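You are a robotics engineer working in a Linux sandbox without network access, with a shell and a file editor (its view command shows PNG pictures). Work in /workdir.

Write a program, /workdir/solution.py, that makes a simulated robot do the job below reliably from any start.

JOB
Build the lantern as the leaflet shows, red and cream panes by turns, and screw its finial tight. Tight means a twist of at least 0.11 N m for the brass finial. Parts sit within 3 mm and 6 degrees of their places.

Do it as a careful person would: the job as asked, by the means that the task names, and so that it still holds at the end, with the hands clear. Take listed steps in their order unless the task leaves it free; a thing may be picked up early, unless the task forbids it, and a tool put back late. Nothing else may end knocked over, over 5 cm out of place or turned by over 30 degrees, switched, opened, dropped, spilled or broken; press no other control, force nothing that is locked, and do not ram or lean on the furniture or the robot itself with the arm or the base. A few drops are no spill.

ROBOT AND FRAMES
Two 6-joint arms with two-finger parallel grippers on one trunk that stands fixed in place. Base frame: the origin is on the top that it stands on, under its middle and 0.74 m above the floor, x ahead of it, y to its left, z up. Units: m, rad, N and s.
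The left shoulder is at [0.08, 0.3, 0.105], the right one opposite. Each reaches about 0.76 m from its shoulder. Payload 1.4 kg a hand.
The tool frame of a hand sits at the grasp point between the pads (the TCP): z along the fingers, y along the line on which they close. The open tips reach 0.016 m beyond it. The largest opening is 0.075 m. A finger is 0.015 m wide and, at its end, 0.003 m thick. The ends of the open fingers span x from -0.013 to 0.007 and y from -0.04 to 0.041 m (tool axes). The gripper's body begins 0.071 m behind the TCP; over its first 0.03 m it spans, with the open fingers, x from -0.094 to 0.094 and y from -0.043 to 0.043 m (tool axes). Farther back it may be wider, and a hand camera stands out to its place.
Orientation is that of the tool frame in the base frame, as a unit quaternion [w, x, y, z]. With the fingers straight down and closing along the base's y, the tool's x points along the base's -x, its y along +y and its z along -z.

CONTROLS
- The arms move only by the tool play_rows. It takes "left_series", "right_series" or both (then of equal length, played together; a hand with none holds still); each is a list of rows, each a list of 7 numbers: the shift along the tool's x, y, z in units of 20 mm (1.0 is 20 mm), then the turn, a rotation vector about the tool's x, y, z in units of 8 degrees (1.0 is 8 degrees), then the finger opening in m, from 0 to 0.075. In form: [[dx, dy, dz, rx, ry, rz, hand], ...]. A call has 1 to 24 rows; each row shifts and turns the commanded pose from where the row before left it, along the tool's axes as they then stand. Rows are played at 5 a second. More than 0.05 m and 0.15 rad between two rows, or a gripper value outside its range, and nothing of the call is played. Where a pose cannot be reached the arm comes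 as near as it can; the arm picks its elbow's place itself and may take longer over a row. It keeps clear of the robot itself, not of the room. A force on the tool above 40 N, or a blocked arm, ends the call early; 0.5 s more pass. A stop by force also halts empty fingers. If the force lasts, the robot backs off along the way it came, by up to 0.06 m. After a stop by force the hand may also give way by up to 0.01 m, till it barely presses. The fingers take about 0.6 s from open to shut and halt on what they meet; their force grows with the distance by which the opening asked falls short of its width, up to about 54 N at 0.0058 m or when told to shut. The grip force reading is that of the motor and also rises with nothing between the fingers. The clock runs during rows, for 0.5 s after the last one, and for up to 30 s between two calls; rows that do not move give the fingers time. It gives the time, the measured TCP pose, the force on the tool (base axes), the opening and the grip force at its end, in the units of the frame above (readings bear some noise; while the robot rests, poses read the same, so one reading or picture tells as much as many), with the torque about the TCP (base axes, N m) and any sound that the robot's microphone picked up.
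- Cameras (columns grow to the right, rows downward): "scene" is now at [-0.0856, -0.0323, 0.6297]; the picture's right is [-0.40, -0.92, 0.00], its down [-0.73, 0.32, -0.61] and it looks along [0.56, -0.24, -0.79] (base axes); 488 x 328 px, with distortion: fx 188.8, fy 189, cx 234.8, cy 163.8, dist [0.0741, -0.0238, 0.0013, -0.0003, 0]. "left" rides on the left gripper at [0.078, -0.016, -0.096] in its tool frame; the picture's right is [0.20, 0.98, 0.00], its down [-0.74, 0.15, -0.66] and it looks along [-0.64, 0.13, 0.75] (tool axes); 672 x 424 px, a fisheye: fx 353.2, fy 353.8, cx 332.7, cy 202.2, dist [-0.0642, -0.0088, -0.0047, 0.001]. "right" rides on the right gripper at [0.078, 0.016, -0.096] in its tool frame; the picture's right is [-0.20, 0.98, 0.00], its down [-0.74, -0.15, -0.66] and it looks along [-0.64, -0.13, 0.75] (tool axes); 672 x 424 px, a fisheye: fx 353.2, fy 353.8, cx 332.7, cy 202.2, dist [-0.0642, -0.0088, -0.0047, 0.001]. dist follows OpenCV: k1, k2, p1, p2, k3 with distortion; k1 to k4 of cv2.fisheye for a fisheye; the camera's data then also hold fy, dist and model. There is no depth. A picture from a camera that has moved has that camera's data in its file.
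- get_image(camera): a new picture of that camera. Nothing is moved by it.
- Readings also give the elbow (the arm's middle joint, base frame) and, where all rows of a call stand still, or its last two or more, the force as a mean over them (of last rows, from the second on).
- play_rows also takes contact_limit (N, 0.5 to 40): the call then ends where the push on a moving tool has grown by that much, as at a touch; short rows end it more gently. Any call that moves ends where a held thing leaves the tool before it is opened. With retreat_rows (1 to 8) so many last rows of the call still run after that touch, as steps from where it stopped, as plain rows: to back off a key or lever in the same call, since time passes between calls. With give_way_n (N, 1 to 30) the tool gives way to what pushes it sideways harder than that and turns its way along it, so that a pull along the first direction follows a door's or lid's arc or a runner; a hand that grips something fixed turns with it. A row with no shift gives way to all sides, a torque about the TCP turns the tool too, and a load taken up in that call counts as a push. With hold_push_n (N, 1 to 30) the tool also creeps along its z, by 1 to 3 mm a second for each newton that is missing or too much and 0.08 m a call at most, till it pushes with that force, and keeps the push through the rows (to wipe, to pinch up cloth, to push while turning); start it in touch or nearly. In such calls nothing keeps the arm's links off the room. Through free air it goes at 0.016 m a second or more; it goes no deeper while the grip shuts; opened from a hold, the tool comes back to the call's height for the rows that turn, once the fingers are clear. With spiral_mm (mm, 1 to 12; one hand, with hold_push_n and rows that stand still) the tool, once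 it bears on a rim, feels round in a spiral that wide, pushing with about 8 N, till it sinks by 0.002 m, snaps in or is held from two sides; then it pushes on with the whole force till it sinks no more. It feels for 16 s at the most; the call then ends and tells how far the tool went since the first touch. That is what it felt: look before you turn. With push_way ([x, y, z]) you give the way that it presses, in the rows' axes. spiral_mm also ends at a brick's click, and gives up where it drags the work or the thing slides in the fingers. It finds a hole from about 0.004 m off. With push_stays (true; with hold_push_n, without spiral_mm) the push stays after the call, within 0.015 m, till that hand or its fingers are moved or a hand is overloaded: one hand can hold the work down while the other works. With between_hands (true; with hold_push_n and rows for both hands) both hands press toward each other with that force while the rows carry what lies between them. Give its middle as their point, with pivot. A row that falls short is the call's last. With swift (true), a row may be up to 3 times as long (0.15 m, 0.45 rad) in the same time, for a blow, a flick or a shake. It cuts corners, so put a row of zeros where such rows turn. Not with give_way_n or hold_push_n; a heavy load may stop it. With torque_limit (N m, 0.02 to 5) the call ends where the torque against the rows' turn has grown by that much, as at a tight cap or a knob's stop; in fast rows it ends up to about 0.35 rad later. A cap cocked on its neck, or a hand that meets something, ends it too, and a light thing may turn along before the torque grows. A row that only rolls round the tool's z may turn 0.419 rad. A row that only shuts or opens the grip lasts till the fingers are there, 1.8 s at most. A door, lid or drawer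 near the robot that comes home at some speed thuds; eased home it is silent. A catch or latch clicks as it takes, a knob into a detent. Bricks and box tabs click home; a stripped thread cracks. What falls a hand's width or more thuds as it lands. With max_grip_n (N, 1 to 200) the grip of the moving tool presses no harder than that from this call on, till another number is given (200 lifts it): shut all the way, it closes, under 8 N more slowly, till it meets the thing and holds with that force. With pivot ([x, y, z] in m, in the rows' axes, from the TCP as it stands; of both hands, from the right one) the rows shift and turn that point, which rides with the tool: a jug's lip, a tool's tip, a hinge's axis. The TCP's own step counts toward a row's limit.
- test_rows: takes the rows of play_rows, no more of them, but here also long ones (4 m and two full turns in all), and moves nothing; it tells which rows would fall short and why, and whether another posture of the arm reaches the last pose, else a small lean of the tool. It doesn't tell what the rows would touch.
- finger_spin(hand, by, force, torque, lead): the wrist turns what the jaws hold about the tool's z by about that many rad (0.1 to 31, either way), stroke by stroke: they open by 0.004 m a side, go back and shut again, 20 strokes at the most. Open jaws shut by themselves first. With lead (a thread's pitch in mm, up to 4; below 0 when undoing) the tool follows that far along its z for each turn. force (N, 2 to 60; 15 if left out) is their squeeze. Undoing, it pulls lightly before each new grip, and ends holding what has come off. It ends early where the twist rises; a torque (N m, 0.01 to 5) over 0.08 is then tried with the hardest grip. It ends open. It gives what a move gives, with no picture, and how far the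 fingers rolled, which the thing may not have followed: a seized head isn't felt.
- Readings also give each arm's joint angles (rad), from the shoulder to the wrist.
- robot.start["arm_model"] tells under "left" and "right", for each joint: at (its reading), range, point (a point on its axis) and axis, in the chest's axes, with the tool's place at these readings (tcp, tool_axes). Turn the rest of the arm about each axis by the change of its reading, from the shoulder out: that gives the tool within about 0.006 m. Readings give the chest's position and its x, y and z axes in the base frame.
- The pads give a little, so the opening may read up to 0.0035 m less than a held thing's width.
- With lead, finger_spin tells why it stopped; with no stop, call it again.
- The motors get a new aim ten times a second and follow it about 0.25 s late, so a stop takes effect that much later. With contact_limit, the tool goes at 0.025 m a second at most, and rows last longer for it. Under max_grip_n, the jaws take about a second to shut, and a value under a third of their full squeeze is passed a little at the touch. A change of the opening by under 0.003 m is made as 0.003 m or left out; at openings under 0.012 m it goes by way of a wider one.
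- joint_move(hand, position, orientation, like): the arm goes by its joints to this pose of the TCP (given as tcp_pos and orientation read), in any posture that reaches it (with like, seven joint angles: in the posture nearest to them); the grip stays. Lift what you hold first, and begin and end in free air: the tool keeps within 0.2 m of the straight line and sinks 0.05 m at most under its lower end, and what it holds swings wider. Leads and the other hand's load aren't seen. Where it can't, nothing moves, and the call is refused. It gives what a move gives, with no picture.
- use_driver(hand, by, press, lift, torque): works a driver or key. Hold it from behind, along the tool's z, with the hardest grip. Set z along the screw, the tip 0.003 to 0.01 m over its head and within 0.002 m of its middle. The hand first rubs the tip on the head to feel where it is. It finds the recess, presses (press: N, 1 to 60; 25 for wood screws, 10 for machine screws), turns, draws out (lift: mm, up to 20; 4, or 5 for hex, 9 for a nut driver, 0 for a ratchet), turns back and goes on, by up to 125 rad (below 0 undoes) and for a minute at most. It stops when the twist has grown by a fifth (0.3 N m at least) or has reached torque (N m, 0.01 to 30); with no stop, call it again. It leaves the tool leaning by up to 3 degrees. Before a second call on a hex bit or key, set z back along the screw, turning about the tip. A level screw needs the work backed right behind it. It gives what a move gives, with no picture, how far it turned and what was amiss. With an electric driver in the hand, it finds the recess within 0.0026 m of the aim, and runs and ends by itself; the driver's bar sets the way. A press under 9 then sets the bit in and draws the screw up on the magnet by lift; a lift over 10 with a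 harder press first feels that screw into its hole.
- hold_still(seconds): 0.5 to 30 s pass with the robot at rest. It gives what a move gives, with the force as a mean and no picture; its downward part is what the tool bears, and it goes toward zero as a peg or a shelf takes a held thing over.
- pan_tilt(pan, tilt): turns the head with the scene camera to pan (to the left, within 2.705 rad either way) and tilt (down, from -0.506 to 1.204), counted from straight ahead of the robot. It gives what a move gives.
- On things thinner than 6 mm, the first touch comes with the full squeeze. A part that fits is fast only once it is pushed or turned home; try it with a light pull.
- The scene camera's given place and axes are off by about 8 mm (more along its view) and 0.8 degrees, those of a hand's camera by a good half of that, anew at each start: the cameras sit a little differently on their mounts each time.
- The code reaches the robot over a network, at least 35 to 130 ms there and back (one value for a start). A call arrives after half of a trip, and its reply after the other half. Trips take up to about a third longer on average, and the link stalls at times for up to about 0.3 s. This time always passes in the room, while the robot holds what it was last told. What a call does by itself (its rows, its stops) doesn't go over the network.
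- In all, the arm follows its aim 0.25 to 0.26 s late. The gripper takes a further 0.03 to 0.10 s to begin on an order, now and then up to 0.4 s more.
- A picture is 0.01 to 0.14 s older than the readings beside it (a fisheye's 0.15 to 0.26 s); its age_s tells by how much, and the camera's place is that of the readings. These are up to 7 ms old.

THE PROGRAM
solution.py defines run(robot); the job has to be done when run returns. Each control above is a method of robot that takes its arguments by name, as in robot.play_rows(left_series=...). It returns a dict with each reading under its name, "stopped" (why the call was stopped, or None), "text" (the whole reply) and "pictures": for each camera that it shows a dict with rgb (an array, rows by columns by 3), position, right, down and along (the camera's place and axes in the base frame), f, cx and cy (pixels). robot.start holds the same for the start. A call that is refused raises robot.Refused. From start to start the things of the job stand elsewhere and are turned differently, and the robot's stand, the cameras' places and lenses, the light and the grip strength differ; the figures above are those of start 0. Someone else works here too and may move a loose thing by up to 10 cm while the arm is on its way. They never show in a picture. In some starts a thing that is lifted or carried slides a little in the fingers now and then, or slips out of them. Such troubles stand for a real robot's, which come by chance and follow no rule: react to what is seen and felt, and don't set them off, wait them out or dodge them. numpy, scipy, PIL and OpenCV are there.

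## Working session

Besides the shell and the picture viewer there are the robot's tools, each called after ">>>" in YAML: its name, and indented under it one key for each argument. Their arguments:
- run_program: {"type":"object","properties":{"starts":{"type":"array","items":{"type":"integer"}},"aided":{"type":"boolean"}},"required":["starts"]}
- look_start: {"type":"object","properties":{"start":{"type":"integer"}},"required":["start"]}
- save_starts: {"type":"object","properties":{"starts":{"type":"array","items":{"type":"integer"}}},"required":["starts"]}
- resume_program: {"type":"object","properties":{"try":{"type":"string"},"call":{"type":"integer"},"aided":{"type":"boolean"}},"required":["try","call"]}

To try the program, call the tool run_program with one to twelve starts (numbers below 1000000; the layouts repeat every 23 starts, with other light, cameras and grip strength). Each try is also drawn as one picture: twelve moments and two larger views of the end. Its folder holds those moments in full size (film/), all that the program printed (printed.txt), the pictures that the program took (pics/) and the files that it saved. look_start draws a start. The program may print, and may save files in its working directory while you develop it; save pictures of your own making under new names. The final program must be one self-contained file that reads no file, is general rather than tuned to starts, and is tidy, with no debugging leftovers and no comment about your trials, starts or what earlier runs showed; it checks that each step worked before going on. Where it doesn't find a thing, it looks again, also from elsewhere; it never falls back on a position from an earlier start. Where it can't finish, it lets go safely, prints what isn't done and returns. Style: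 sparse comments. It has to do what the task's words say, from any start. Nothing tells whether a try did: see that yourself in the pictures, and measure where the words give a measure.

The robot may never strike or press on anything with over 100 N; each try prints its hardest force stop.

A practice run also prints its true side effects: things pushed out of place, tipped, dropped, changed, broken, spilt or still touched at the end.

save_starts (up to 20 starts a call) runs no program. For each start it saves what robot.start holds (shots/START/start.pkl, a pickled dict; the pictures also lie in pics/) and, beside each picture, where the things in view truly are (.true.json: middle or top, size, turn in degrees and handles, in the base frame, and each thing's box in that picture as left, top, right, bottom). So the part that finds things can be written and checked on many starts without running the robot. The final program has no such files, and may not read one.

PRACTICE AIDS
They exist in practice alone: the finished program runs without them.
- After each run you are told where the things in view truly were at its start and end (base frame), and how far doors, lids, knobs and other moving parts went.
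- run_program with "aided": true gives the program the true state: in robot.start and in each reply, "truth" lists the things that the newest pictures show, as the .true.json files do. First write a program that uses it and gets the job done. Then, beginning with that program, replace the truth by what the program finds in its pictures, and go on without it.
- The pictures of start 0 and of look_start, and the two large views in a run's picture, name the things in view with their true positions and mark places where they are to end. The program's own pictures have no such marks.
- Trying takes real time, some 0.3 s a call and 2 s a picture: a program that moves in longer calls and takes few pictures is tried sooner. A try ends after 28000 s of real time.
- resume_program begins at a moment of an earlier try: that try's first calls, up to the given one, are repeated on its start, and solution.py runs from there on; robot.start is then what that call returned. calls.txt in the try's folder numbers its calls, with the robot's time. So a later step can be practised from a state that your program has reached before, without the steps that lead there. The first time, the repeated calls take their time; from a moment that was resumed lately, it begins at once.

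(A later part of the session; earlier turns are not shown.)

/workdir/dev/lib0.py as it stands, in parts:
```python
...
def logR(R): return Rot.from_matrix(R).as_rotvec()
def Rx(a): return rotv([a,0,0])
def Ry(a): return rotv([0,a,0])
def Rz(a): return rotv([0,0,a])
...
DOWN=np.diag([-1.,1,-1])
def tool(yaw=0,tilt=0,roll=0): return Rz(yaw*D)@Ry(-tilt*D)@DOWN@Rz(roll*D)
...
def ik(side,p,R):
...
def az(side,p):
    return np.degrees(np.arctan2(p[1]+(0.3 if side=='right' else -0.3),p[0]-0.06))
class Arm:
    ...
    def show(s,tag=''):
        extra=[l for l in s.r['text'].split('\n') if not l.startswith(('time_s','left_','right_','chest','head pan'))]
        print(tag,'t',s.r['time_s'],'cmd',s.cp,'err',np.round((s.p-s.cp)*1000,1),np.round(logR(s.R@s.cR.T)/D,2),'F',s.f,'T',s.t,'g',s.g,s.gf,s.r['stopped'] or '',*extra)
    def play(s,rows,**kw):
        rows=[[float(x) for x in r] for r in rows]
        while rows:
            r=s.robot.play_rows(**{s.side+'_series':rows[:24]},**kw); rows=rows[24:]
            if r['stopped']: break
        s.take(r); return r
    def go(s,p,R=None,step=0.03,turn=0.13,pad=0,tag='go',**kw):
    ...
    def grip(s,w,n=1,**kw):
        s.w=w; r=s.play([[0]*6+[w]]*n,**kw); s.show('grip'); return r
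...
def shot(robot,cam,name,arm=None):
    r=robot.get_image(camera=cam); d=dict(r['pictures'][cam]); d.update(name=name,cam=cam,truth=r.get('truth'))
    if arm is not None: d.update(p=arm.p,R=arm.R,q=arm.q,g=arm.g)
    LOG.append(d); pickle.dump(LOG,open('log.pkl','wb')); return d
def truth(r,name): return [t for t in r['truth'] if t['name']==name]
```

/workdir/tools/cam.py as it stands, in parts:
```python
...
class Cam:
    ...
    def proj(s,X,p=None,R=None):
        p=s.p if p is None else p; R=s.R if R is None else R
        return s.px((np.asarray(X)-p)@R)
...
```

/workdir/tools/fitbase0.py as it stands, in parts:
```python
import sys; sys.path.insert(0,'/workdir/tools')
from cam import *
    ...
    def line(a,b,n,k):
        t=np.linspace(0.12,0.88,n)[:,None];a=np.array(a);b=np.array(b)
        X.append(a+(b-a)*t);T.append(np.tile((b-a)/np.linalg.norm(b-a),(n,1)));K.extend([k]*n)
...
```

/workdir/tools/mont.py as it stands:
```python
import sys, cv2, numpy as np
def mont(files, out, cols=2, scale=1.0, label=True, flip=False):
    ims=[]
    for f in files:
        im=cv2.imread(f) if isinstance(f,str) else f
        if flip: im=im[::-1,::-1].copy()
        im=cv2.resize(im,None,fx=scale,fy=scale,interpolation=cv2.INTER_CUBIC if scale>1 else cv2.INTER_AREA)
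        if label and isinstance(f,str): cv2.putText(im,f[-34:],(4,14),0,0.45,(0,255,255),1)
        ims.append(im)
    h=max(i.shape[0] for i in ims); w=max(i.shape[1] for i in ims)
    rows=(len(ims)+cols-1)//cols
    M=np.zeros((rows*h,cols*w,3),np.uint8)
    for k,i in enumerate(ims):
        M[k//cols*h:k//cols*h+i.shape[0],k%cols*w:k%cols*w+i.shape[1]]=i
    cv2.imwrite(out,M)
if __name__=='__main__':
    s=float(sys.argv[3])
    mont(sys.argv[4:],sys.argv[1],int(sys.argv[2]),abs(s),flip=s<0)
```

View /workdir/view/a.png

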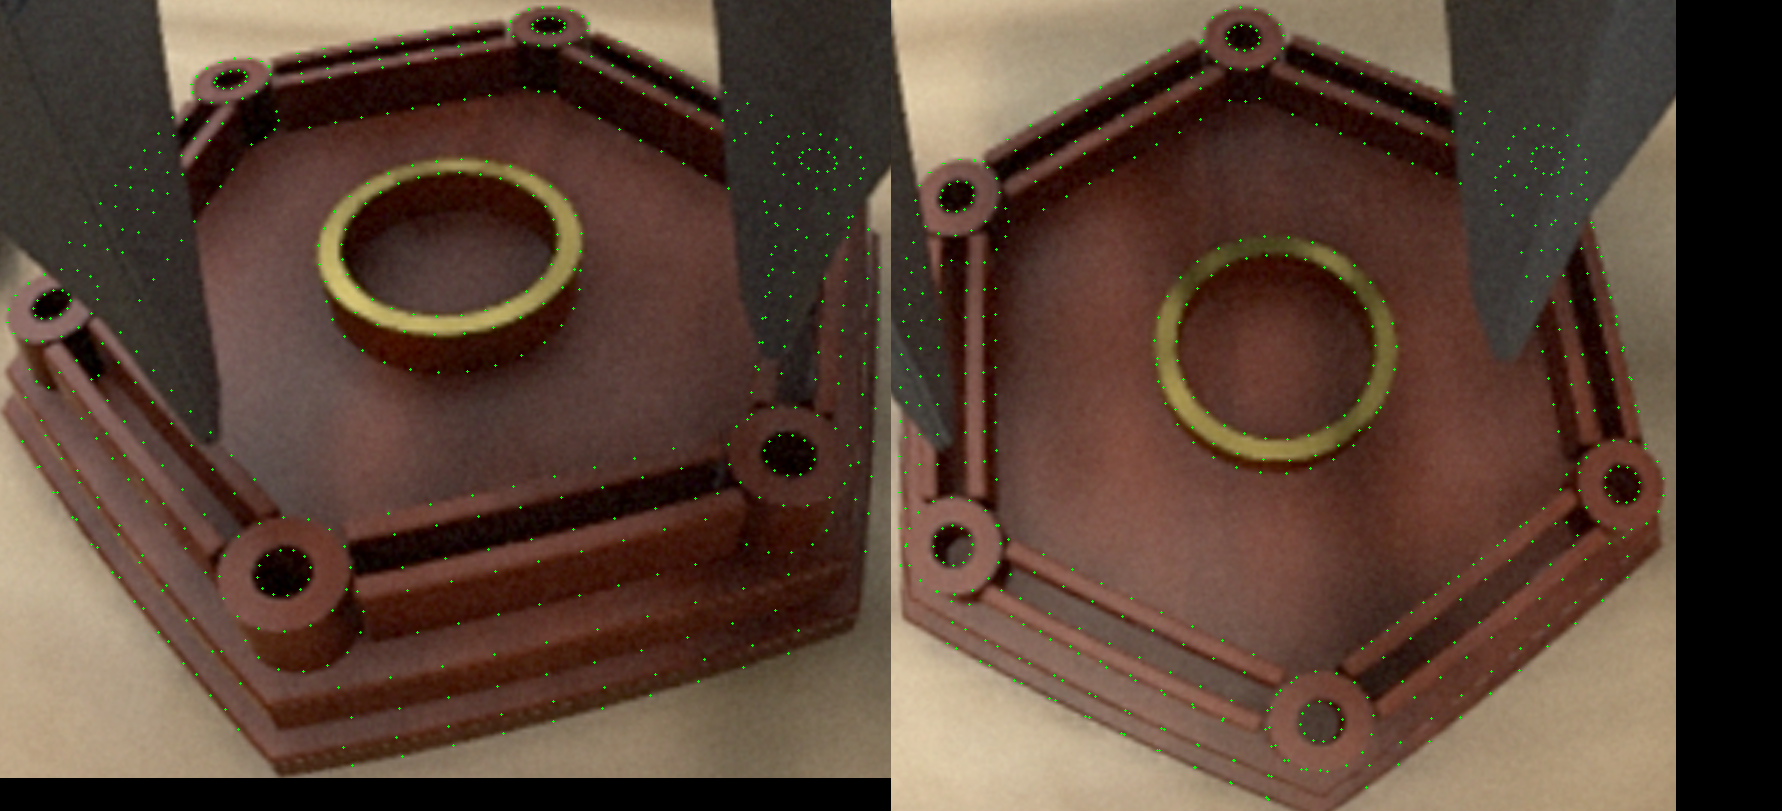

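```bash
cd /workdir; cat >> dev/lib0.py <<'E'
def fk(side,q):
    sg=1 if side=='right' else -1
    A=Rz(sg*q[0]); p=np.array([0.06,-0.3*sg,0.105])+A@[0.02,0,0]
    p=p+A@Ry(q[1])@[0,0,0.264]; p=p+A@Ry(q[1]+q[2])@[-0.06,0,0.245]
    B=A@Ry(q[1]+q[2]+q[3]); p=p+B@[0,0,0.074]
    R=B@Rx(sg*(q[4]-np.pi/2))@Rz(sg*q[5])
    return p+R@[0.044,0,0.1663],R
def goj(a,p,R,pad=2,tag='goj',quiet=True,**kw):
    q0=ik(a.side,a.cp,a.cR)[0]; q1,m=ik(a.side,np.array(p,float),R)
    if m<0.02: print('UNREACHABLE',p,q1); return False
    n=1
    while True:
        P=[(a.cp,a.cR)]+[fk(a.side,q0+(q1-q0)*(k+1)/n) for k in range(n)]
        rows=[[*(R0.T@(p1-p0)/0.02),*(logR(R0.T@R1)/(8*D)),a.w] for (p0,R0),(p1,R1) in zip(P,P[1:])]
        r=np.array(rows)
        if np.linalg.norm(r[:,:3],axis=1).max()<2 and np.linalg.norm(r[:,3:6],axis=1).max()<1: break
        n+=1
    a.play(rows+[[0]*6+[a.w]]*pad,**kw); a.cp,a.cR=P[-1]
    if not quiet or a.r['stopped'] or 'out of reach' in a.r['text']: a.show(tag)
    return True
E
cat > dev/e2.py <<'E'
def run(robot):
    a=Arm(robot,'right'); b=Arm(robot,'left')
    S=lambda n: shot(robot,'right',n,a)
    B=np.array(truth(robot.start,'lantern base')[0]['centre']); A=az('right',B)
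    goj(a,a.p+[0.02,-0.02,0.1],tool(az('right',a.p),25))
    goj(a,[B[0],B[1],0.22],tool(A,25))
    rng=np.random.default_rng(1); n=0
    u=np.array([np.cos(A*D),np.sin(A*D),0])
    while n<36:
        R=Rz(A*D)@Ry(-rng.uniform(-5,35)*D)@Rx(rng.uniform(-25,25)*D)@DOWN@Rz(rng.uniform(-90,90)*D)
        p=np.r_[B[:2]+rng.uniform(-0.07,0.07,2),rng.uniform(0.07,0.2)]
        c=p+R@[0.078,0.016,-0.096]; v=R.T@(B-c); v/=np.linalg.norm(v)
        if ik('right',p,R)[1]<0.06 or v@[-0.64,-0.13,0.75]<0.9 or v@[-0.74,-0.15,-0.66]>-0.12: continue
        pts=np.array([p+R@x for x in [[0,0,0.016],[0,0.045,0],[0,-0.045,0],[0.1,0.05,-0.07],[0.1,-0.05,-0.07],[-0.09,0.05,-0.07],[-0.09,-0.05,-0.07]]])
        if any(x[2]<0.055 or (x[2]<0.17 and not(-0.13<x[1]-B[1]<0.12)) for x in pts): continue
        n+=1
        goj(a,p,R); d=S('base'); d['cq']=ik('right',a.cp,a.cR)[0]
        if n%9==0:
            q=ik('right',p,R)[0]
            for sg in (1,-1):
                goj(a,*fk('right',q+sg*0.04),pad=0); goj(a,p,R); d=S('base%+d'%sg); d['cq']=q
    goj(a,[B[0]-0.03,B[1],0.2],tool(A,20))
    if robot.start['right_tcp_pos'][0]!=0.1866: return
    goj(a,[0.16,-0.13,0.17],tool(60,5))
    goj(a,[0.1,-0.12,0.04],tool(80,0))
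    for w in [0.075,0.05,0.03,0.013,0.0]:
        a.grip(w,4); S('finger')
    a.grip(0.075,4)
    goj(a,[0.13,-0.12,0.17],tool(70,5))
    goj(a,[0.33,-0.15,0.25],tool(20,30))
    goj(b,[0.42,0.28,0.25],tool(0,30))
    goj(b,[0.3,0.06,0.3],tool(-60,50))
    for R in [tool(0,30),tool(20,20,90),tool(20,25,-90)]:
        goj(a,[0.33,-0.15,0.24],R); d=shot(robot,'left','grip',b); d['other']=(a.p,a.R)
    goj(a,[0.33,-0.15,0.24],tool(0,30))
    a.grip(0.005,4); d=shot(robot,'left','grip',b); d['other']=(a.p,a.R); shot(robot,'scene','scene')
E
cat dev/lib0.py dev/e2.py > solution.py; python3 - <<'E'
import sys; sys.path.insert(0,'dev')
from lib0 import *
for s in ['right','left']:
    q=np.array([0.3,0.4,1.2,1.0,1.2,0.5]); print(ik(s,*fk(s,q)))
E
```

```text
(array([0.3, 0.4, 1.2, 1. , 1.2, 0.5]), np.float64(0.5360000000000005))
(array([0.3, 0.4, 1.2, 1. , 1.2, 0.5]), np.float64(0.5360000000000005))
```

>>> run_program:
  starts: [0,3]
  aided: true

```text
start 0: the program ran to its end; ended at 175 s after 128 calls; force stops 0; side effects: none; picture: runs/006_start0/film.png
truly, at the start (base frame, m): lantern base middle [0.372, -0.174, 0.016], turned 179.0 degrees; electric candle middle [0.133, -0.448, 0.033], turned -54.0 degrees; lantern post middle [0.207, 0.069, 0.075], turned -90.0 degrees; red silk pane middle [0.227, -0.382, 0.069], turned -90.0 degrees; lantern post middle [0.207, 0.023, 0.075], turned -90.0 degrees; cream silk pane middle [0.362, -0.382, 0.069], turned -90.0 degrees; lantern post middle [0.207, -0.023, 0.075], turned -90.0 degrees; red silk pane middle [0.272, -0.382, 0.069], turned -90.0 degrees; lantern post middle [0.253, 0.069, 0.075], turned -90.0 degrees; cream silk pane middle [0.407, -0.382, 0.069], turned -90.0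 degrees; lantern post middle [0.253, 0.023, 0.075], turned -90.0 degrees; red silk pane middle [0.317, -0.382, 0.069], turned -90.0 degrees; lantern post middle [0.253, -0.023, 0.075], turned -90.0 degrees; cream silk pane middle [0.452, -0.382, 0.069], turned -90.0 degrees; lantern roof middle [0.37, 0.024, 0.034], turned -95.0 degrees; brass finial middle [0.34, -0.464, 0.012], turned -85.0 degrees
truly, at the end (base frame, m): lantern base middle [0.372, -0.174, 0.016], turned 179.0 degrees; electric candle middle [0.133, -0.448, 0.033], turned -54.0 degrees; lantern post middle [0.207, 0.069, 0.075], turned -90.0 degrees; red silk pane middle [0.227, -0.382, 0.069], turned -90.0 degrees; lantern post middle [0.207, 0.023, 0.075], turned -90.0 degrees; cream silk pane middle [0.362, -0.382, 0.069], turned -90.0 degrees; lantern post middle [0.207, -0.023, 0.075], turned -90.0 degrees; red silk pane middle [0.272, -0.382, 0.069], turned -90.0 degrees; lantern post middle [0.253, 0.069, 0.075], turned -90.0 degrees; cream silk pane middle [0.407, -0.382, 0.069], turned -90.0 degrees; lantern post middle [0.253, 0.023, 0.075], turned -90.0 degrees; red silk pane middle [0.317, -0.382, 0.069], turned -90.0 degrees; lantern post middle [0.253, -0.023, 0.075], turned -90.0 degrees; cream silk pane middle [0.452, -0.382, 0.069], turned -90.0 degrees; lantern roof middle [0.37, 0.024, 0.034], turned -95.0 degrees; brass finial middle [0.34, -0.464, 0.012], turned -85.0 degrees
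grip t 139.4 cmd [ 0.1  -0.12  0.04] err [2.2 0.7 2.4] [ 0.22 -0.26 -1.12] F [0.8 0.5 2.1] T [-0.03  0.01 -0.04] g 0.0749 0.1  right joints allow a turn about the tool's z of: [2.269, -2.094]
grip t 141.1 cmd [ 0.1  -0.12  0.04] err [2.1 0.5 2.3] [ 0.22 -0.26 -1.03] F [ 0.6 -0.3  0.2] T [-0.05  0.01 -0.03] g 0.0499 0.1  right joints allow a turn about the tool's z of: [2.269, -2.094]
grip t 142.9 cmd [ 0.1  -0.12  0.04] err [1.8 0.5 2.2] [ 0.22 -0.26 -0.87] F [0.2 0.4 1.8] T [-0.02  0.03 -0.03] g 0.0299 0.1  right joints allow a turn about the tool's z of: [2.269, -2.094]
grip t 144.7 cmd [ 0.1  -0.12  0.04] err [1.5 0.5 1.9] [ 0.22 -0.26 -0.87] F [1.3 0.2 1.2] T [ 0.    0.   -0.01] g 0.013 0.1  right joints allow a turn about the tool's z of: [2.269, -2.094]
grip t 146.4 cmd [ 0.1  -0.12  0.04] err [1.4 0.2 1.4] [ 0.13 -0.34 -0.87] F [0.6 1.3 0.4] T [-0.04  0.04 -0.01] g 0.0 41.8  right joints allow a turn about the tool's z of: [2.269, -2.094]
grip t 148.4 cmd [ 0.1  -0.12  0.04] err [ 1.3 -0.   1.3] [ 0.13 -0.34 -0.87] F [0.1 0.4 0.5] T [-0.02  0.02 -0.04] g 0.0749 0.0  right joints allow a turn about the tool's z of: [2.269, -2.094]
grip t 174.4 cmd [ 0.33 -0.15  0.24] err [-3.9  1.9 -2.1] [0.15 0.34 1.23] F [-0.6 -0.4 -1.1] T [ 0.02 -0.03  0.02] g 0.0057 0.0  right joints allow a turn about the tool's z of: [1.571, -2.793]

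start 3: the program ran to its end; ended at 126 s after 99 calls; force stops 0; side effects: none; picture: runs/006_start3/film.png
truly, at the start (base frame, m): lantern base middle [0.348, -0.185, 0.016], turned 87.0 degrees; electric candle middle [0.206, -0.153, 0.033], turned 88.0 degrees; lantern post middle [0.207, 0.069, 0.075], turned -90.0 degrees; red silk pane middle [0.227, -0.382, 0.069], turned -90.0 degrees; lantern post middle [0.207, 0.023, 0.075], turned -90.0 degrees; cream silk pane middle [0.362, -0.382, 0.069], turned -90.0 degrees; lantern post middle [0.207, -0.023, 0.075], turned -90.0 degrees; red silk pane middle [0.272, -0.382, 0.069], turned -90.0 degrees; lantern post middle [0.253, 0.069, 0.075], turned -90.0 degrees; cream silk pane middle [0.407, -0.382, 0.069], turned -90.0 degrees; lantern post middle [0.253, 0.023, 0.075], turned -90.0 degrees; red silk pane middle [0.317, -0.382, 0.069], turned -90.0 degrees; lantern post middle [0.253, -0.023, 0.075], turned -90.0 degrees; cream silk pane middle [0.452, -0.382, 0.069], turned -90.0 degrees; lantern roof middle [0.378, 0.026, 0.034], turned -91.0 degrees; brass finial middle [0.383, -0.504, 0.012], turned -41.0 degrees
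truly, at the end (base frame, m): lantern base middle [0.348, -0.185, 0.016], turned 87.0 degrees; electric candle middle [0.206, -0.153, 0.033], turned 88.0 degrees; lantern post middle [0.207, 0.069, 0.075], turned -90.0 degrees; red silk pane middle [0.227, -0.382, 0.069], turned -90.0 degrees; lantern post middle [0.207, 0.023, 0.075], turned -90.0 degrees; cream silk pane middle [0.362, -0.382, 0.069], turned -90.0 degrees; lantern post middle [0.207, -0.023, 0.075], turned -90.0 degrees; red silk pane middle [0.272, -0.382, 0.069], turned -90.0 degrees; lantern post middle [0.253, 0.069, 0.075], turned -90.0 degrees; cream silk pane middle [0.407, -0.382, 0.069], turned -90.0 degrees; lantern post middle [0.253, 0.023, 0.075], turned -90.0 degrees; red silk pane middle [0.317, -0.382, 0.069], turned -90.0 degrees; lantern post middle [0.253, -0.023, 0.075], turned -90.0 degrees; cream silk pane middle [0.452, -0.382, 0.069], turned -90.0 degrees; lantern roof middle [0.378, 0.026, 0.034], turned -91.0 degrees; brass finial middle [0.383, -0.504, 0.012], turned -41.0 degrees
```

```bash
cd /workdir; cat > tools/logm.py <<'E'
import sys,pickle,glob,cv2,numpy as np
sys.path.insert(0,'/workdir/tools')
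from mont import mont
# logm.py run[.start] out cols scale idx[:x0,y0,x1,y1]...
def rundir(run):
    r,*s=str(run).split('.')
    return sorted(glob.glob(f'/workdir/runs/{int(r):03d}_*'+('start'+s[0] if s else '')))[0]
def load(run): return pickle.load(open(rundir(run)+'/log.pkl','rb'))
def bright(im): return (np.clip(im/255*1.3,0,1)**0.75*255).astype(np.uint8)
if __name__=='__main__':
    L=load(sys.argv[1]); ims=[]
    idx=sys.argv[5:] or [str(i) for i in range(len(L))]
    for a in idx:
        i,*b=a.split(':'); d=L[int(i)]
        im=bright(d['rgb'][...,::-1])
        if d['cam']!='scene': im=im[::-1,::-1]
        if b: x0,y0,x1,y1=map(int,b[0].split(',')); im=im[y0:y1,x0:x1]
        im=cv2.resize(im,None,fx=float(sys.argv[4]),fy=float(sys.argv[4]),interpolation=cv2.INTER_CUBIC if float(sys.argv[4])>1 else cv2.INTER_AREA)
        cv2.putText(im,f"{i} {d['name']}",(4,14),0,0.5,(0,255,255),1); ims.append(im)
    mont(ims,sys.argv[2],int(sys.argv[3]),1)
E
python3 tools/logm.py 6.0 view/a.png 2 1 44 46 47 48 49 50 51 52
```

```text
(no output)
```

View /workdir/view/a.png

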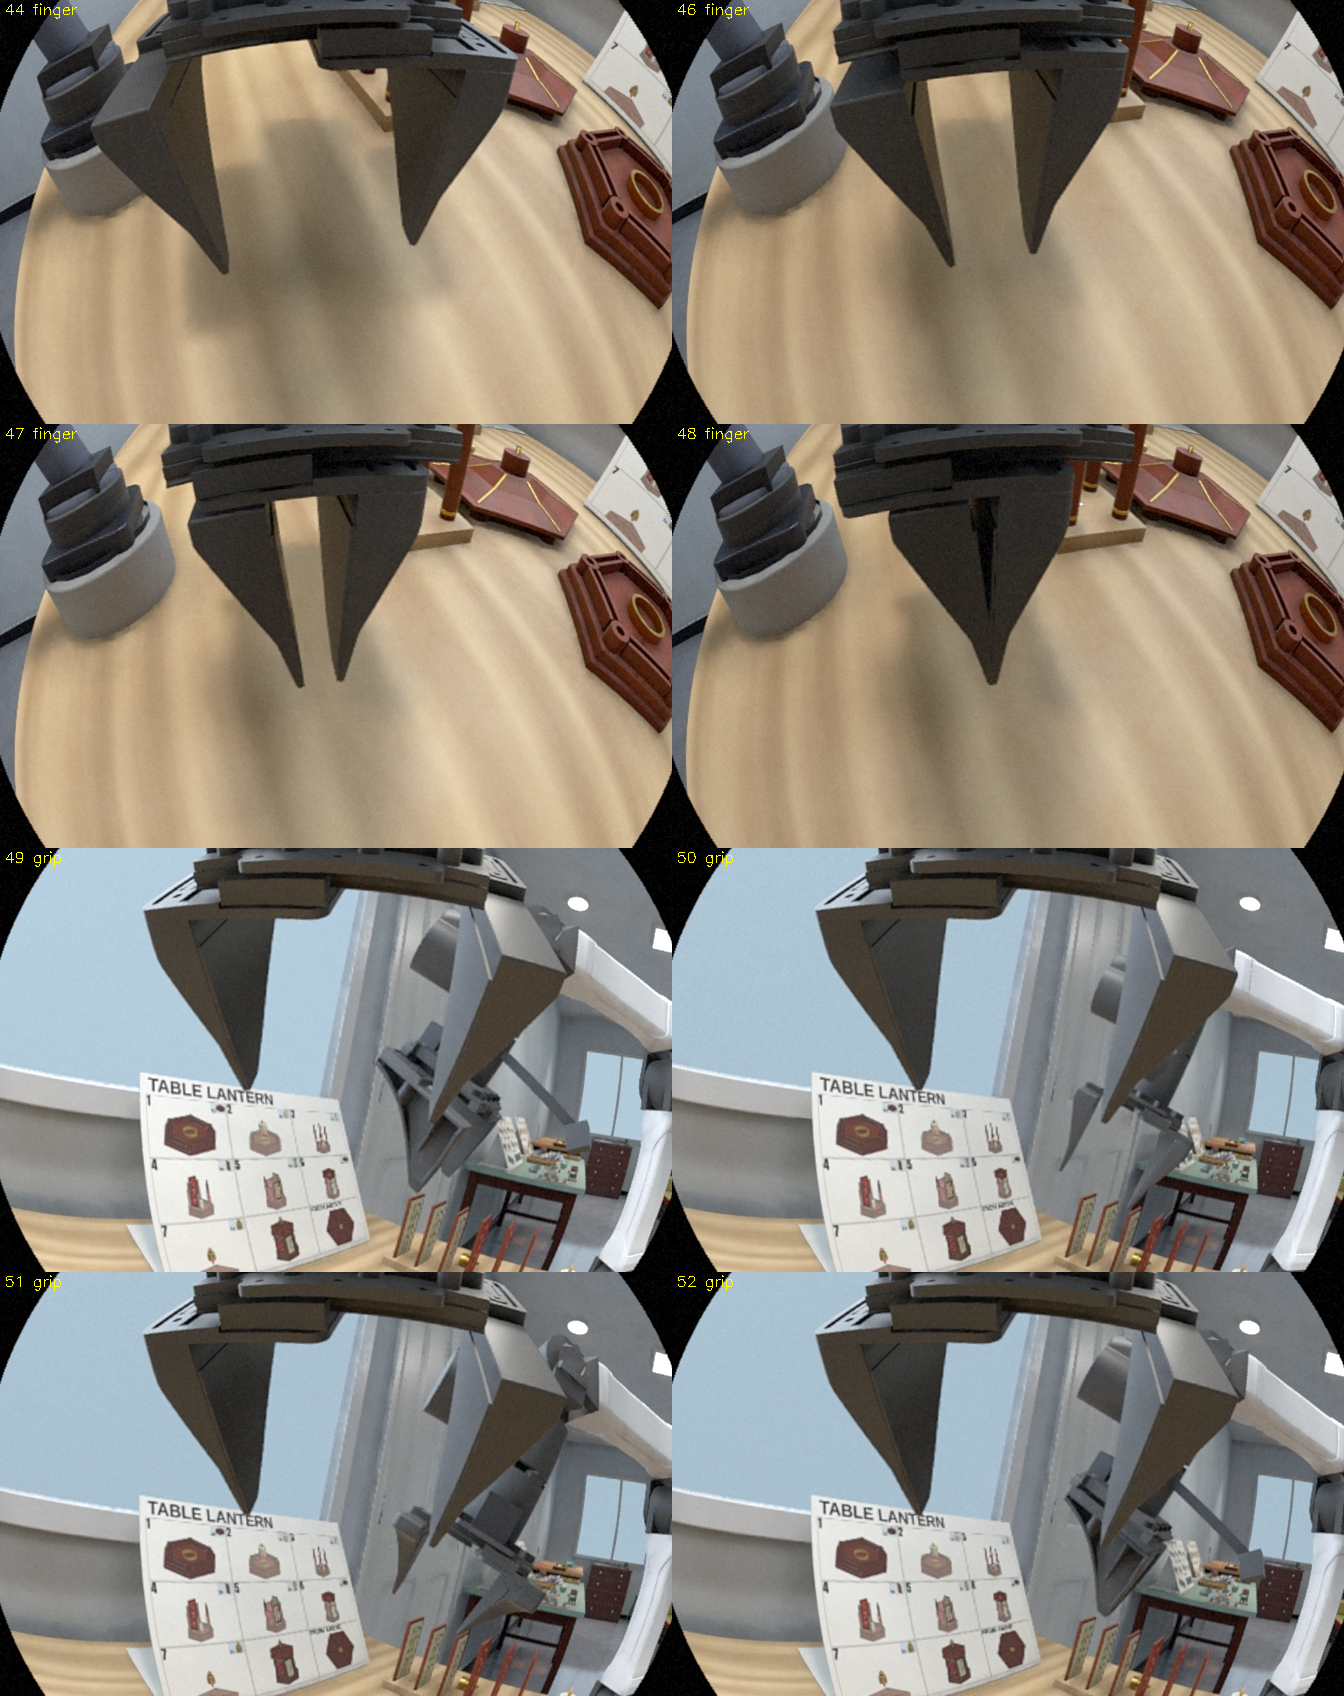

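```bash
cd /workdir; cat >> dev/lib0.py <<'E'
def look_pose(side,eye,target,off=20):
    d=np.array(target,float)-eye; yaw=np.degrees(np.arctan2(d[1],d[0])); tl=np.degrees(np.arctan2(np.hypot(d[0],d[1]),-d[2]))
    R=tool(yaw,tl-off); return np.array(eye)-R@[0.078,0.016 if side=='right' else -0.016,-0.096],R
E
cat > dev/e3.py <<'E'
def run(robot):
    a=Arm(robot,'right'); b=Arm(robot,'left')
    goj(a,a.p+[0.02,-0.02,0.1],tool(az('right',a.p),25))
    goj(a,[0.33,-0.15,0.25],tool(20,30))
    goj(b,[0.42,0.28,0.25],tool(0,30))
    b.grip(0.0,3,max_grip_n=5)
    def L(n):
        d=shot(robot,'left',n,b); d['other']=(a.p,a.R); d['og']=a.g
    goj(b,*look_pose('left',[0.30,0.1,0.27],[0.29,-0.15,0.29],18))
    for R in [tool(0,30),tool(20,20,90),tool(20,25,-90)]:
        goj(a,[0.33,-0.15,0.24],R); L('grip')
    a.grip(0.013,4); L('grip')
    goj(a,[0.33,-0.15,0.24],tool(0,30)); L('grip')
    a.grip(0.075,3)
    goj(b,*look_pose('left',[0.30,0.3,0.25],[0.30,-0.1,0.1],18))
    # roof
    goj(a,[0.33,-0.05,0.22],tool(45,25))
    goj(a,[0.375,0.025,0.17],tool(45,25)); shot(robot,'right','roof',a)
    a.go([0.383,0.035,0.11],tool(45,20),pad=2); shot(robot,'right','roof',a)
    a.go([0.37,0.036,0.075],tool(45,20),pad=2); shot(robot,'right','roof',a)
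    a.go([0.37,0.036,0.04],tool(45,20),pad=2); shot(robot,'right','roof',a)
    a.grip(0.0,4,max_grip_n=40); shot(robot,'right','roof',a)
    a.go([0.37,0.036,0.12],tool(45,20),pad=2); d=shot(robot,'right','roof',a); print(truth(d,'lantern roof'))
    a.go([0.37,0.0,0.22],tool(45,30),pad=2)
    goj(a,[0.37,-0.17,0.26],tool(20,35)); d=shot(robot,'right','roof',a); print(truth(d,'lantern roof'))
    goj(b,*look_pose('left',[0.36,0.1,0.2],[0.37,-0.17,0.21],18)); L('roof')
    goj(a,[0.37,-0.15,0.28],Rx(50*D)@tool(20,35)); L('roof')
    goj(a,[0.37,-0.12,0.30],Rx(75*D)@tool(20,35)); L('roof')
    goj(a,[0.37,-0.17,0.26],tool(20,35))
    goj(a,[0.37,-0.17,0.12],tool(20,20))
    goj(b,*look_pose('left',[0.5,0.0,0.2],[0.38,-0.38,0.08],18)); L('panes')
E
cat dev/lib0.py dev/e3.py > solution.py
```

```text
(no output)
```

>>> run_program:
  starts: [0]
  aided: true

```text
start 0: the program ran to its end; ended at 63 s after 42 calls; force stops 0; side effects: none; picture: runs/007_start0/film.png
truly, at the start (base frame, m): lantern base middle [0.372, -0.174, 0.016], turned 179.0 degrees; electric candle middle [0.133, -0.448, 0.033], turned -54.0 degrees; lantern post middle [0.207, 0.069, 0.075], turned -90.0 degrees; red silk pane middle [0.227, -0.382, 0.069], turned -90.0 degrees; lantern post middle [0.207, 0.023, 0.075], turned -90.0 degrees; cream silk pane middle [0.362, -0.382, 0.069], turned -90.0 degrees; lantern post middle [0.207, -0.023, 0.075], turned -90.0 degrees; red silk pane middle [0.272, -0.382, 0.069], turned -90.0 degrees; lantern post middle [0.253, 0.069, 0.075], turned -90.0 degrees; cream silk pane middle [0.407, -0.382, 0.069], turned -90.0 degrees; lantern post middle [0.253, 0.023, 0.075], turned -90.0 degrees; red silk pane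 middle [0.317, -0.382, 0.069], turned -90.0 degrees; lantern post middle [0.253, -0.023, 0.075], turned -90.0 degrees; cream silk pane middle [0.452, -0.382, 0.069], turned -90.0 degrees; lantern roof middle [0.37, 0.024, 0.034], turned -95.0 degrees; brass finial middle [0.34, -0.464, 0.012], turned -85.0 degrees
truly, at the end (base frame, m): lantern base middle [0.372, -0.174, 0.016], turned 179.0 degrees; electric candle middle [0.133, -0.448, 0.033], turned -54.0 degrees; lantern post middle [0.207, 0.069, 0.075], turned -90.0 degrees; red silk pane middle [0.227, -0.382, 0.069], turned -90.0 degrees; lantern post middle [0.207, 0.023, 0.075], turned -90.0 degrees; cream silk pane middle [0.362, -0.382, 0.069], turned -90.0 degrees; lantern post middle [0.207, -0.023, 0.075], turned -90.0 degrees; red silk pane middle [0.272, -0.382, 0.069], turned -90.0 degrees; lantern post middle [0.253, 0.069, 0.075], turned -90.0 degrees; cream silk pane middle [0.407, -0.382, 0.069], turned -90.0 degrees; lantern post middle [0.253, 0.023, 0.075], turned -90.0 degrees; red silk pane middle [0.317, -0.382, 0.069], turned -90.0 degrees; lantern post middle [0.253, -0.023, 0.075], turned -90.0 degrees; cream silk pane middle [0.452, -0.382, 0.069], turned -90.0 degrees; lantern roof middle [0.37, 0.024, 0.034], turned -95.0 degrees; brass finial middle [0.34, -0.464, 0.012], turned -85.0 degrees
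-2.3 -2.1] T [-0.04  0.    0.  ] g 0.0749 0.0  right hand out of reach, approached as far as the arm can: row 1 (row 1: the arm would meet the other arm; short by 0.019 m and 0.035 rad) right joints allow a turn about the tool's z of: [2.094, 0.0]
go t 42.3 cmd [0.37  0.036 0.075] err [-27.9 -68.6 126.4] [ 2.2  -2.78 -0.53] F [-1.1 -2.2 -1.4] T [-0.05  0.04  0.01] g 0.0749 0.0  right hand out of reach, approached as far as the arm can: row 1 (row 1: the arm would meet the other arm; short by 0.017 m and 0.0 rad) right joints allow a turn about the tool's z of: [2.094, 0.0]
go t 43.2 cmd [0.37  0.036 0.04 ] err [-27.3 -68.2 161.6] [ 2.35 -2.84 -0.52] F [-1.9 -1.1 -0.8] T [-0.01 -0.01 -0.01] g 0.0749 0.0  right hand out of reach, approached as far as the arm can: row 1 (row 1: the arm would meet the other arm; short by 0.017 m and 0.0 rad) right joints allow a turn about the tool's z of: [2.094, 0.0]
grip t 46.8 cmd [0.37  0.036 0.04 ] err [-26.6 -67.1 162.6] [ 2.61 -3.13 -0.59] F [-1.8 -1.3 -0.7] T [-0.03  0.03 -0.03] g 0.0 9.7  right joints allow a turn about the tool's z of: [2.094, 0.0]
go t 48.1 cmd [0.37  0.036 0.12 ] err [-21.7 -64.3 145.3] [ 4.8  -5.65 -0.58] F [-2.  -3.1 -2.8] T [-0.03  0.07 -0.06] g 0.0 9.4  right hand out of reach, approached as far as the arm can: row 3 (row 3: joint 4 at its end (1 is at the shoulder); short by 0.023 m and 0.0 rad) right joints allow a turn about the tool's z of: [2.094, -0.349]
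[{'name': 'lantern roof', 'centre': [0.37, 0.024, 0.034], 'size': [0.184, 0.159, 0.068], 'yaw': -95.0, 'tilt': 0, 'foot_top_z': [0.0, 0.068]}]
go t 49.0 cmd [0.37 0.   0.22] err [-21.7 -30.7  46.2] [-2.36  1.56 -0.79] F [ 0.2  0.7 -2. ] T [ 0.09 -0.08  0.  ] g 0.0 10.0  right hand out of reach, approached as far as the arm can: row 1 (row 1: joint 4 at its end (1 is at the shoulder); short by 0.01 m and 0.0 rad) right joints allow a turn about the tool's z of: [2.094, -2.094]
goj t 50.4 cmd [ 0.37 -0.17  0.26] err [-15.8  26.9  50.1] [-2.26  2.37  9.33] F [2.1 0.7 2.2] T [ 0.02 -0.06  0.02] g 0.0 9.6  right hand out of reach, approached as far as the arm can: row 4 (row 4: joint 4 at its end (1 is at the shoulder); short by 0.024 m and 0.052 rad) right joints allow a turn about the tool's z of: [2.094, -2.094]
[{'name': 'lantern roof', 'centre': [0.37, 0.024, 0.034], 'size': [0.184, 0.159, 0.068], 'yaw': -95.0, 'tilt': 0, 'foot_top_z': [0.0, 0.068]}]
UNREACHABLE [ 0.4781 -0.1224  0.2094] [ 0.6105  1.0274  0.2402  1.4661  0.6702 -1.0668]
```

```bash
cd /workdir; python3 tools/logm.py 7 view/a.png 3 0.9
```

```text
(no output)
```

View /workdir/view/a.png

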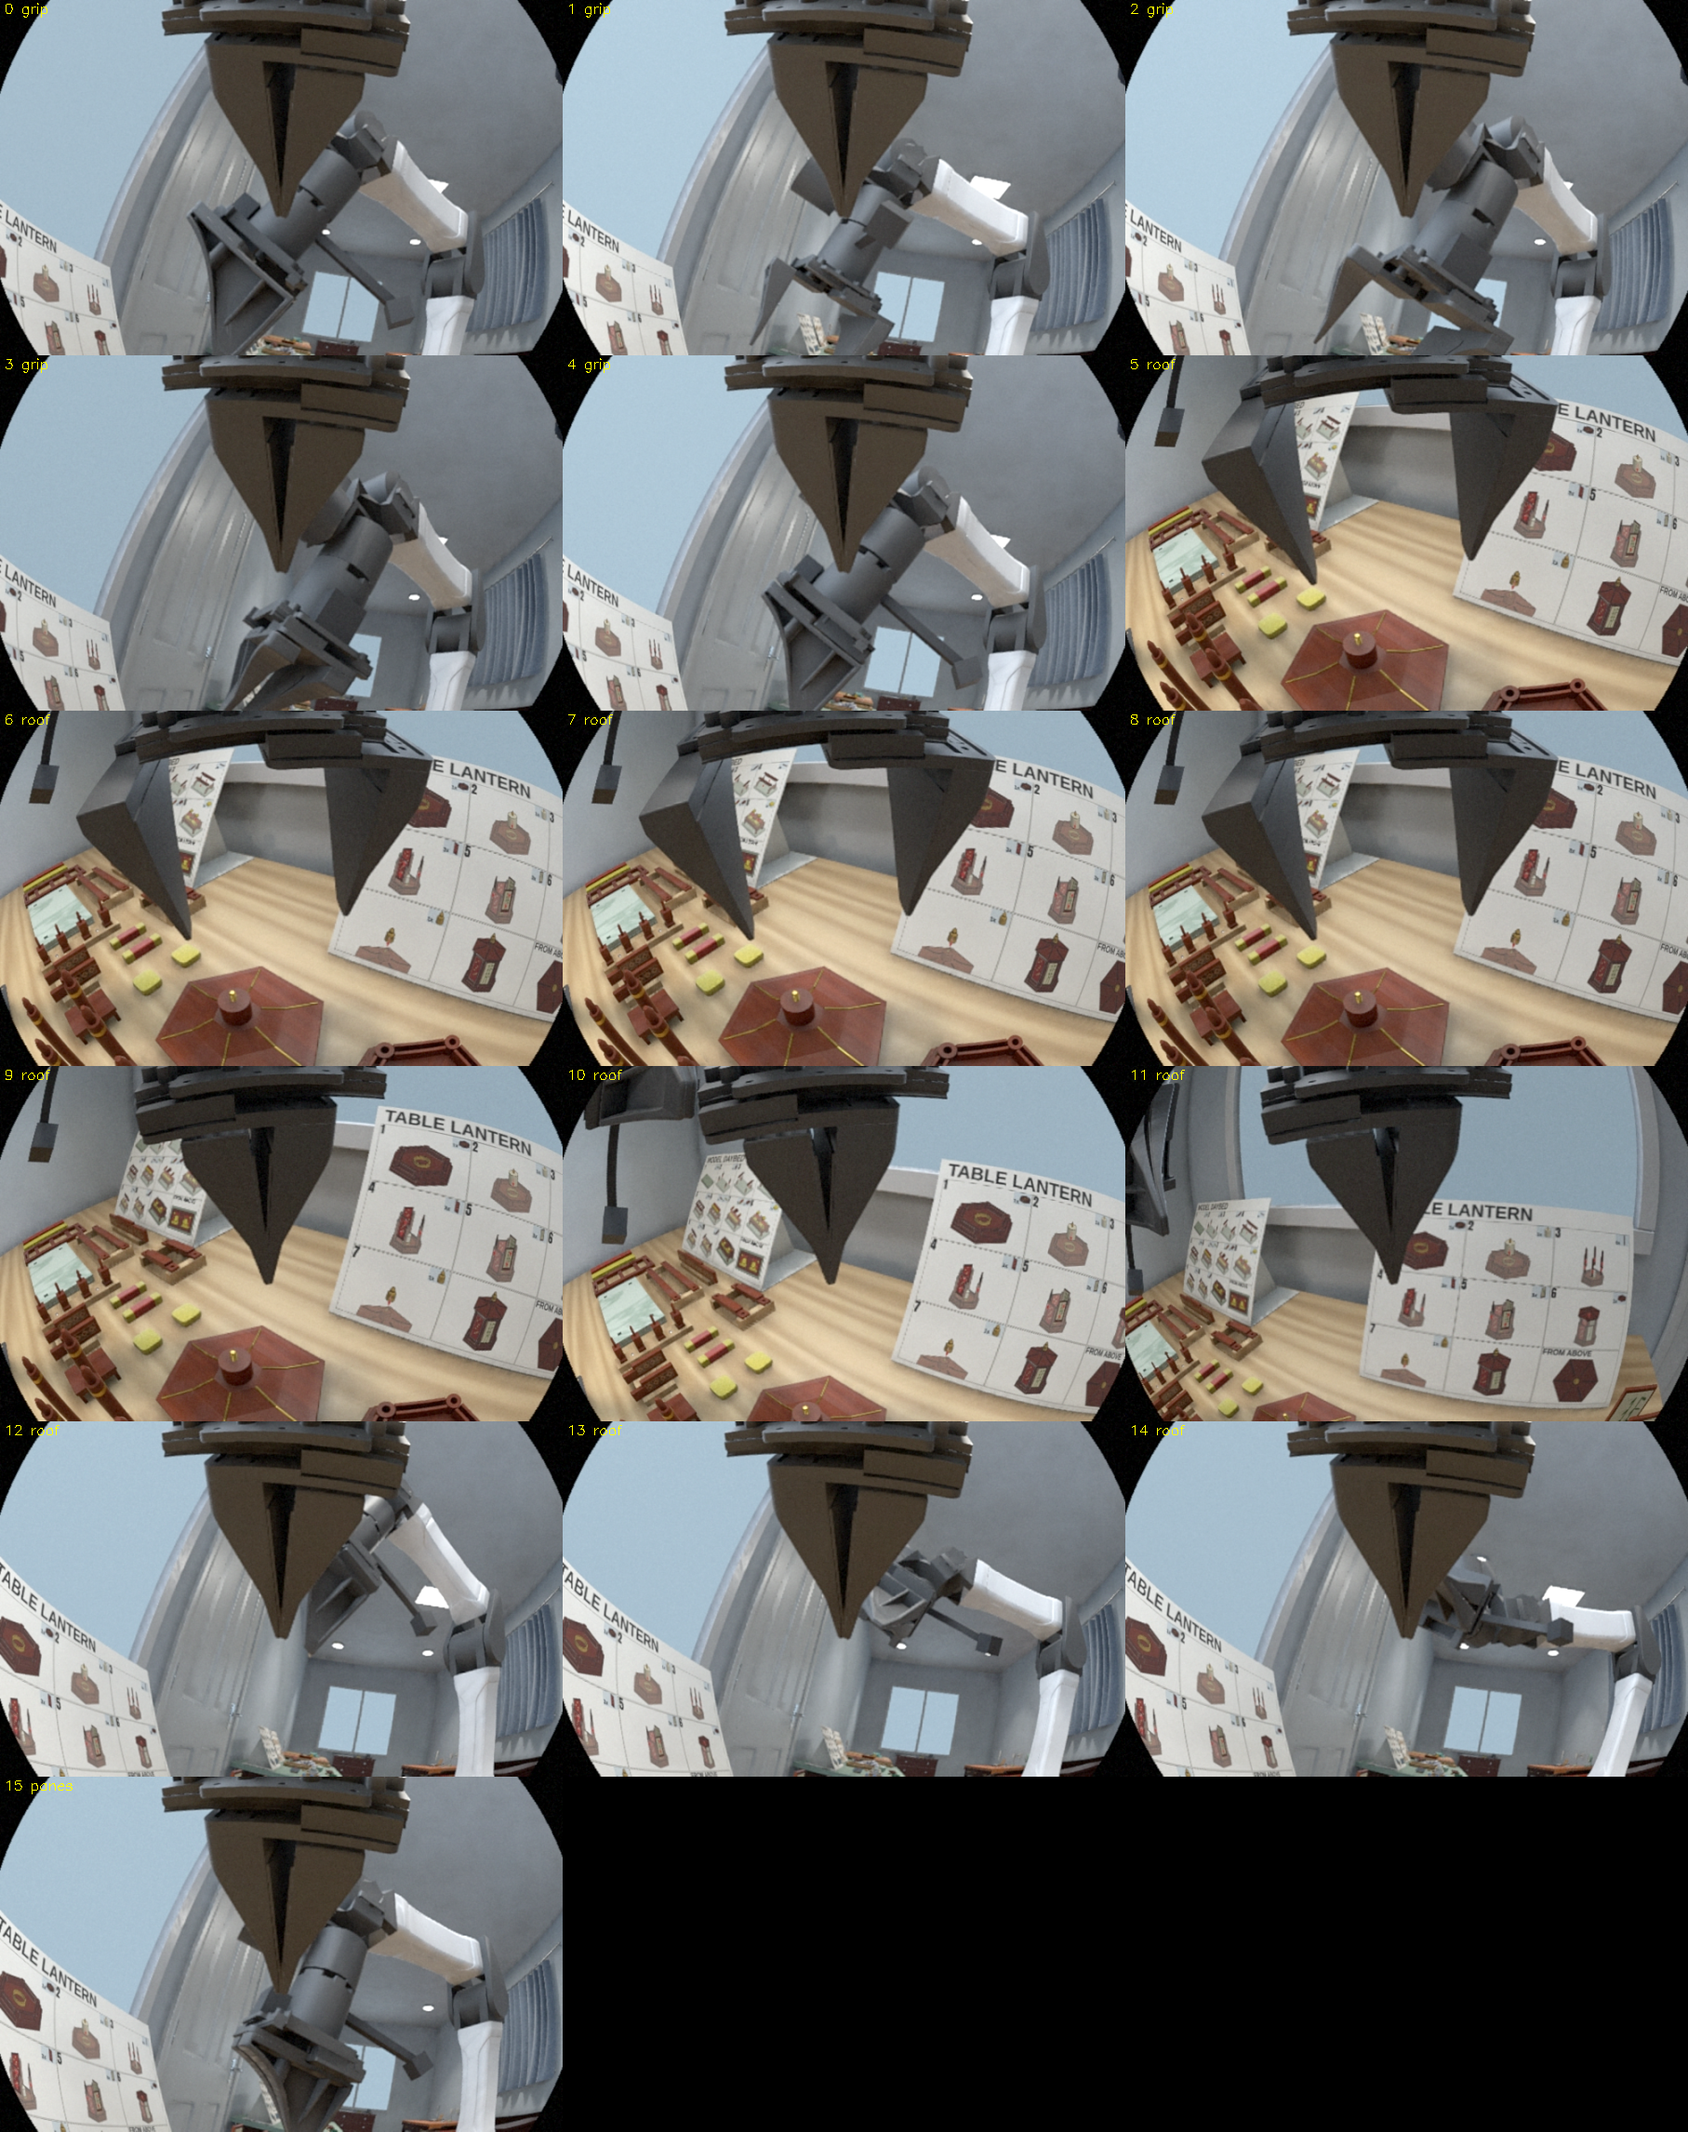

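```bash
cd /workdir; python3 - <<'E'
import sys; sys.path.insert(0,'tools')
from cam import *
L=load(7); L6=load('6.0'); ims=[]
def plane(d,axis,off):
    c=Cam(d); p,R=d['other']; res=0.0005
    a=np.arange(-0.15,0.15,res); z=np.arange(-0.27,0.05,res)
    X=np.zeros((len(z),len(a),3)); X[...,2]=z[:,None]; X[...,axis]=a[None]; X[...,1-axis]=off
    uv=c.proj(X@R.T+p).astype(np.float32); im=bright(cv2.remap(c.rgb,uv[...,0],uv[...,1],cv2.INTER_CUBIC)[...,::-1]).copy()
    for i in range(0,600,40): cv2.line(im,(i+20,0),(i+20,640),(0,200,0) if i!=280 else (0,0,255),1)
    for i in range(0,640,40): cv2.line(im,(0,i+20),(600,i+20),(0,200,0) if i!=520 else (0,0,255),1)
    return im
ims=[plane(L[4],0,0.0),plane(L6[52],0,0.0),plane(L[1],1,0.0)]
mont(ims,'view/a.png',3,1)
E
```

```text
(no output)
```

View /workdir/view/a.png

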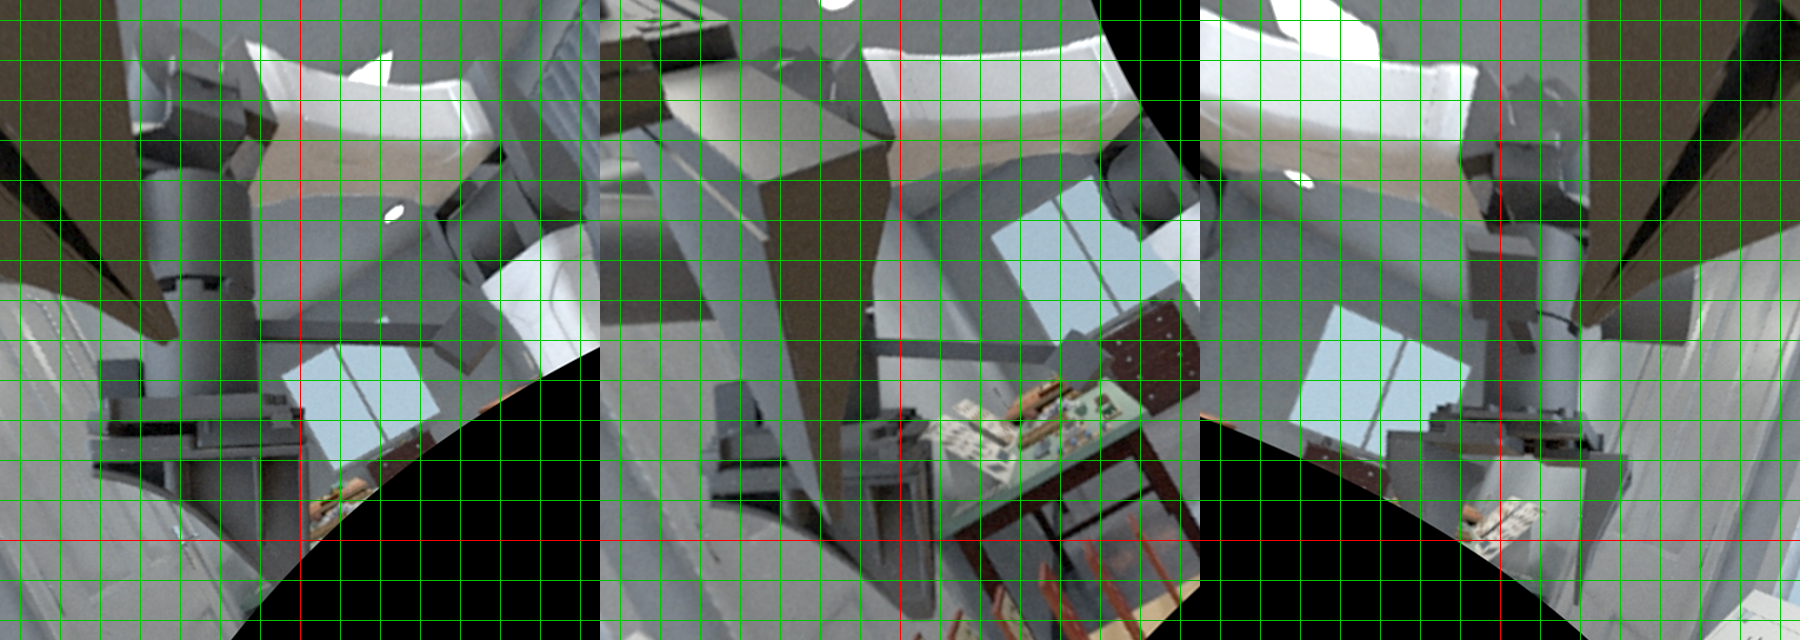

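```bash
cd /workdir; python3 - <<'E'
import sys; sys.path.insert(0,'tools')
from cam import *
L6=load('6.0'); ims=[]
def plane(d,axis,off,a0,a1):
    c=Cam(d); p,R=d['p'],d['R']; res=0.00025
    a=np.arange(a0,a1,res); z=np.arange(-0.08,0.03,res)
    X=np.zeros((len(z),len(a),3)); X[...,2]=z[:,None]; X[...,axis]=a[None]; X[...,1-axis]=off
    uv=c.proj(X@R.T+p).astype(np.float32); im=bright(bright(cv2.remap(c.rgb,uv[...,0],uv[...,1],cv2.INTER_CUBIC)[...,::-1])).copy()
    for i in range(0,len(a),40): cv2.line(im,(i,0),(i,640),(0,200,0) if abs(a[i])>1e-4 else (0,0,255),1)
    for i in range(0,len(z),40): cv2.line(im,(0,i),(900,i),(0,200,0) if abs(z[i])>1e-4 else (0,0,255),1)
    return im
d=L6[44]; c=Cam(d); print(d['R'].T@(c.p-d['p']), d['R'].T@c.R)
ims=[plane(L6[44],0,0.0375,-0.11,0.03),plane(L6[44],0,-0.0375,-0.11,0.03),plane(L6[44],1,0.007,-0.08,0.08),plane(L6[46],0,-0.015,-0.11,0.03),plane(L6[47],1,0.007,-0.08,0.08),plane(L6[48],1,0.007,-0.08,0.08)]
mont(ims,'view/a.png',3,1)
E
```

```text
[ 0.0776  0.0154 -0.0965] [[-0.2011 -0.7378 -0.6443]
 [ 0.9796 -0.1526 -0.1311]
 [-0.0016 -0.6575  0.7535]]
```

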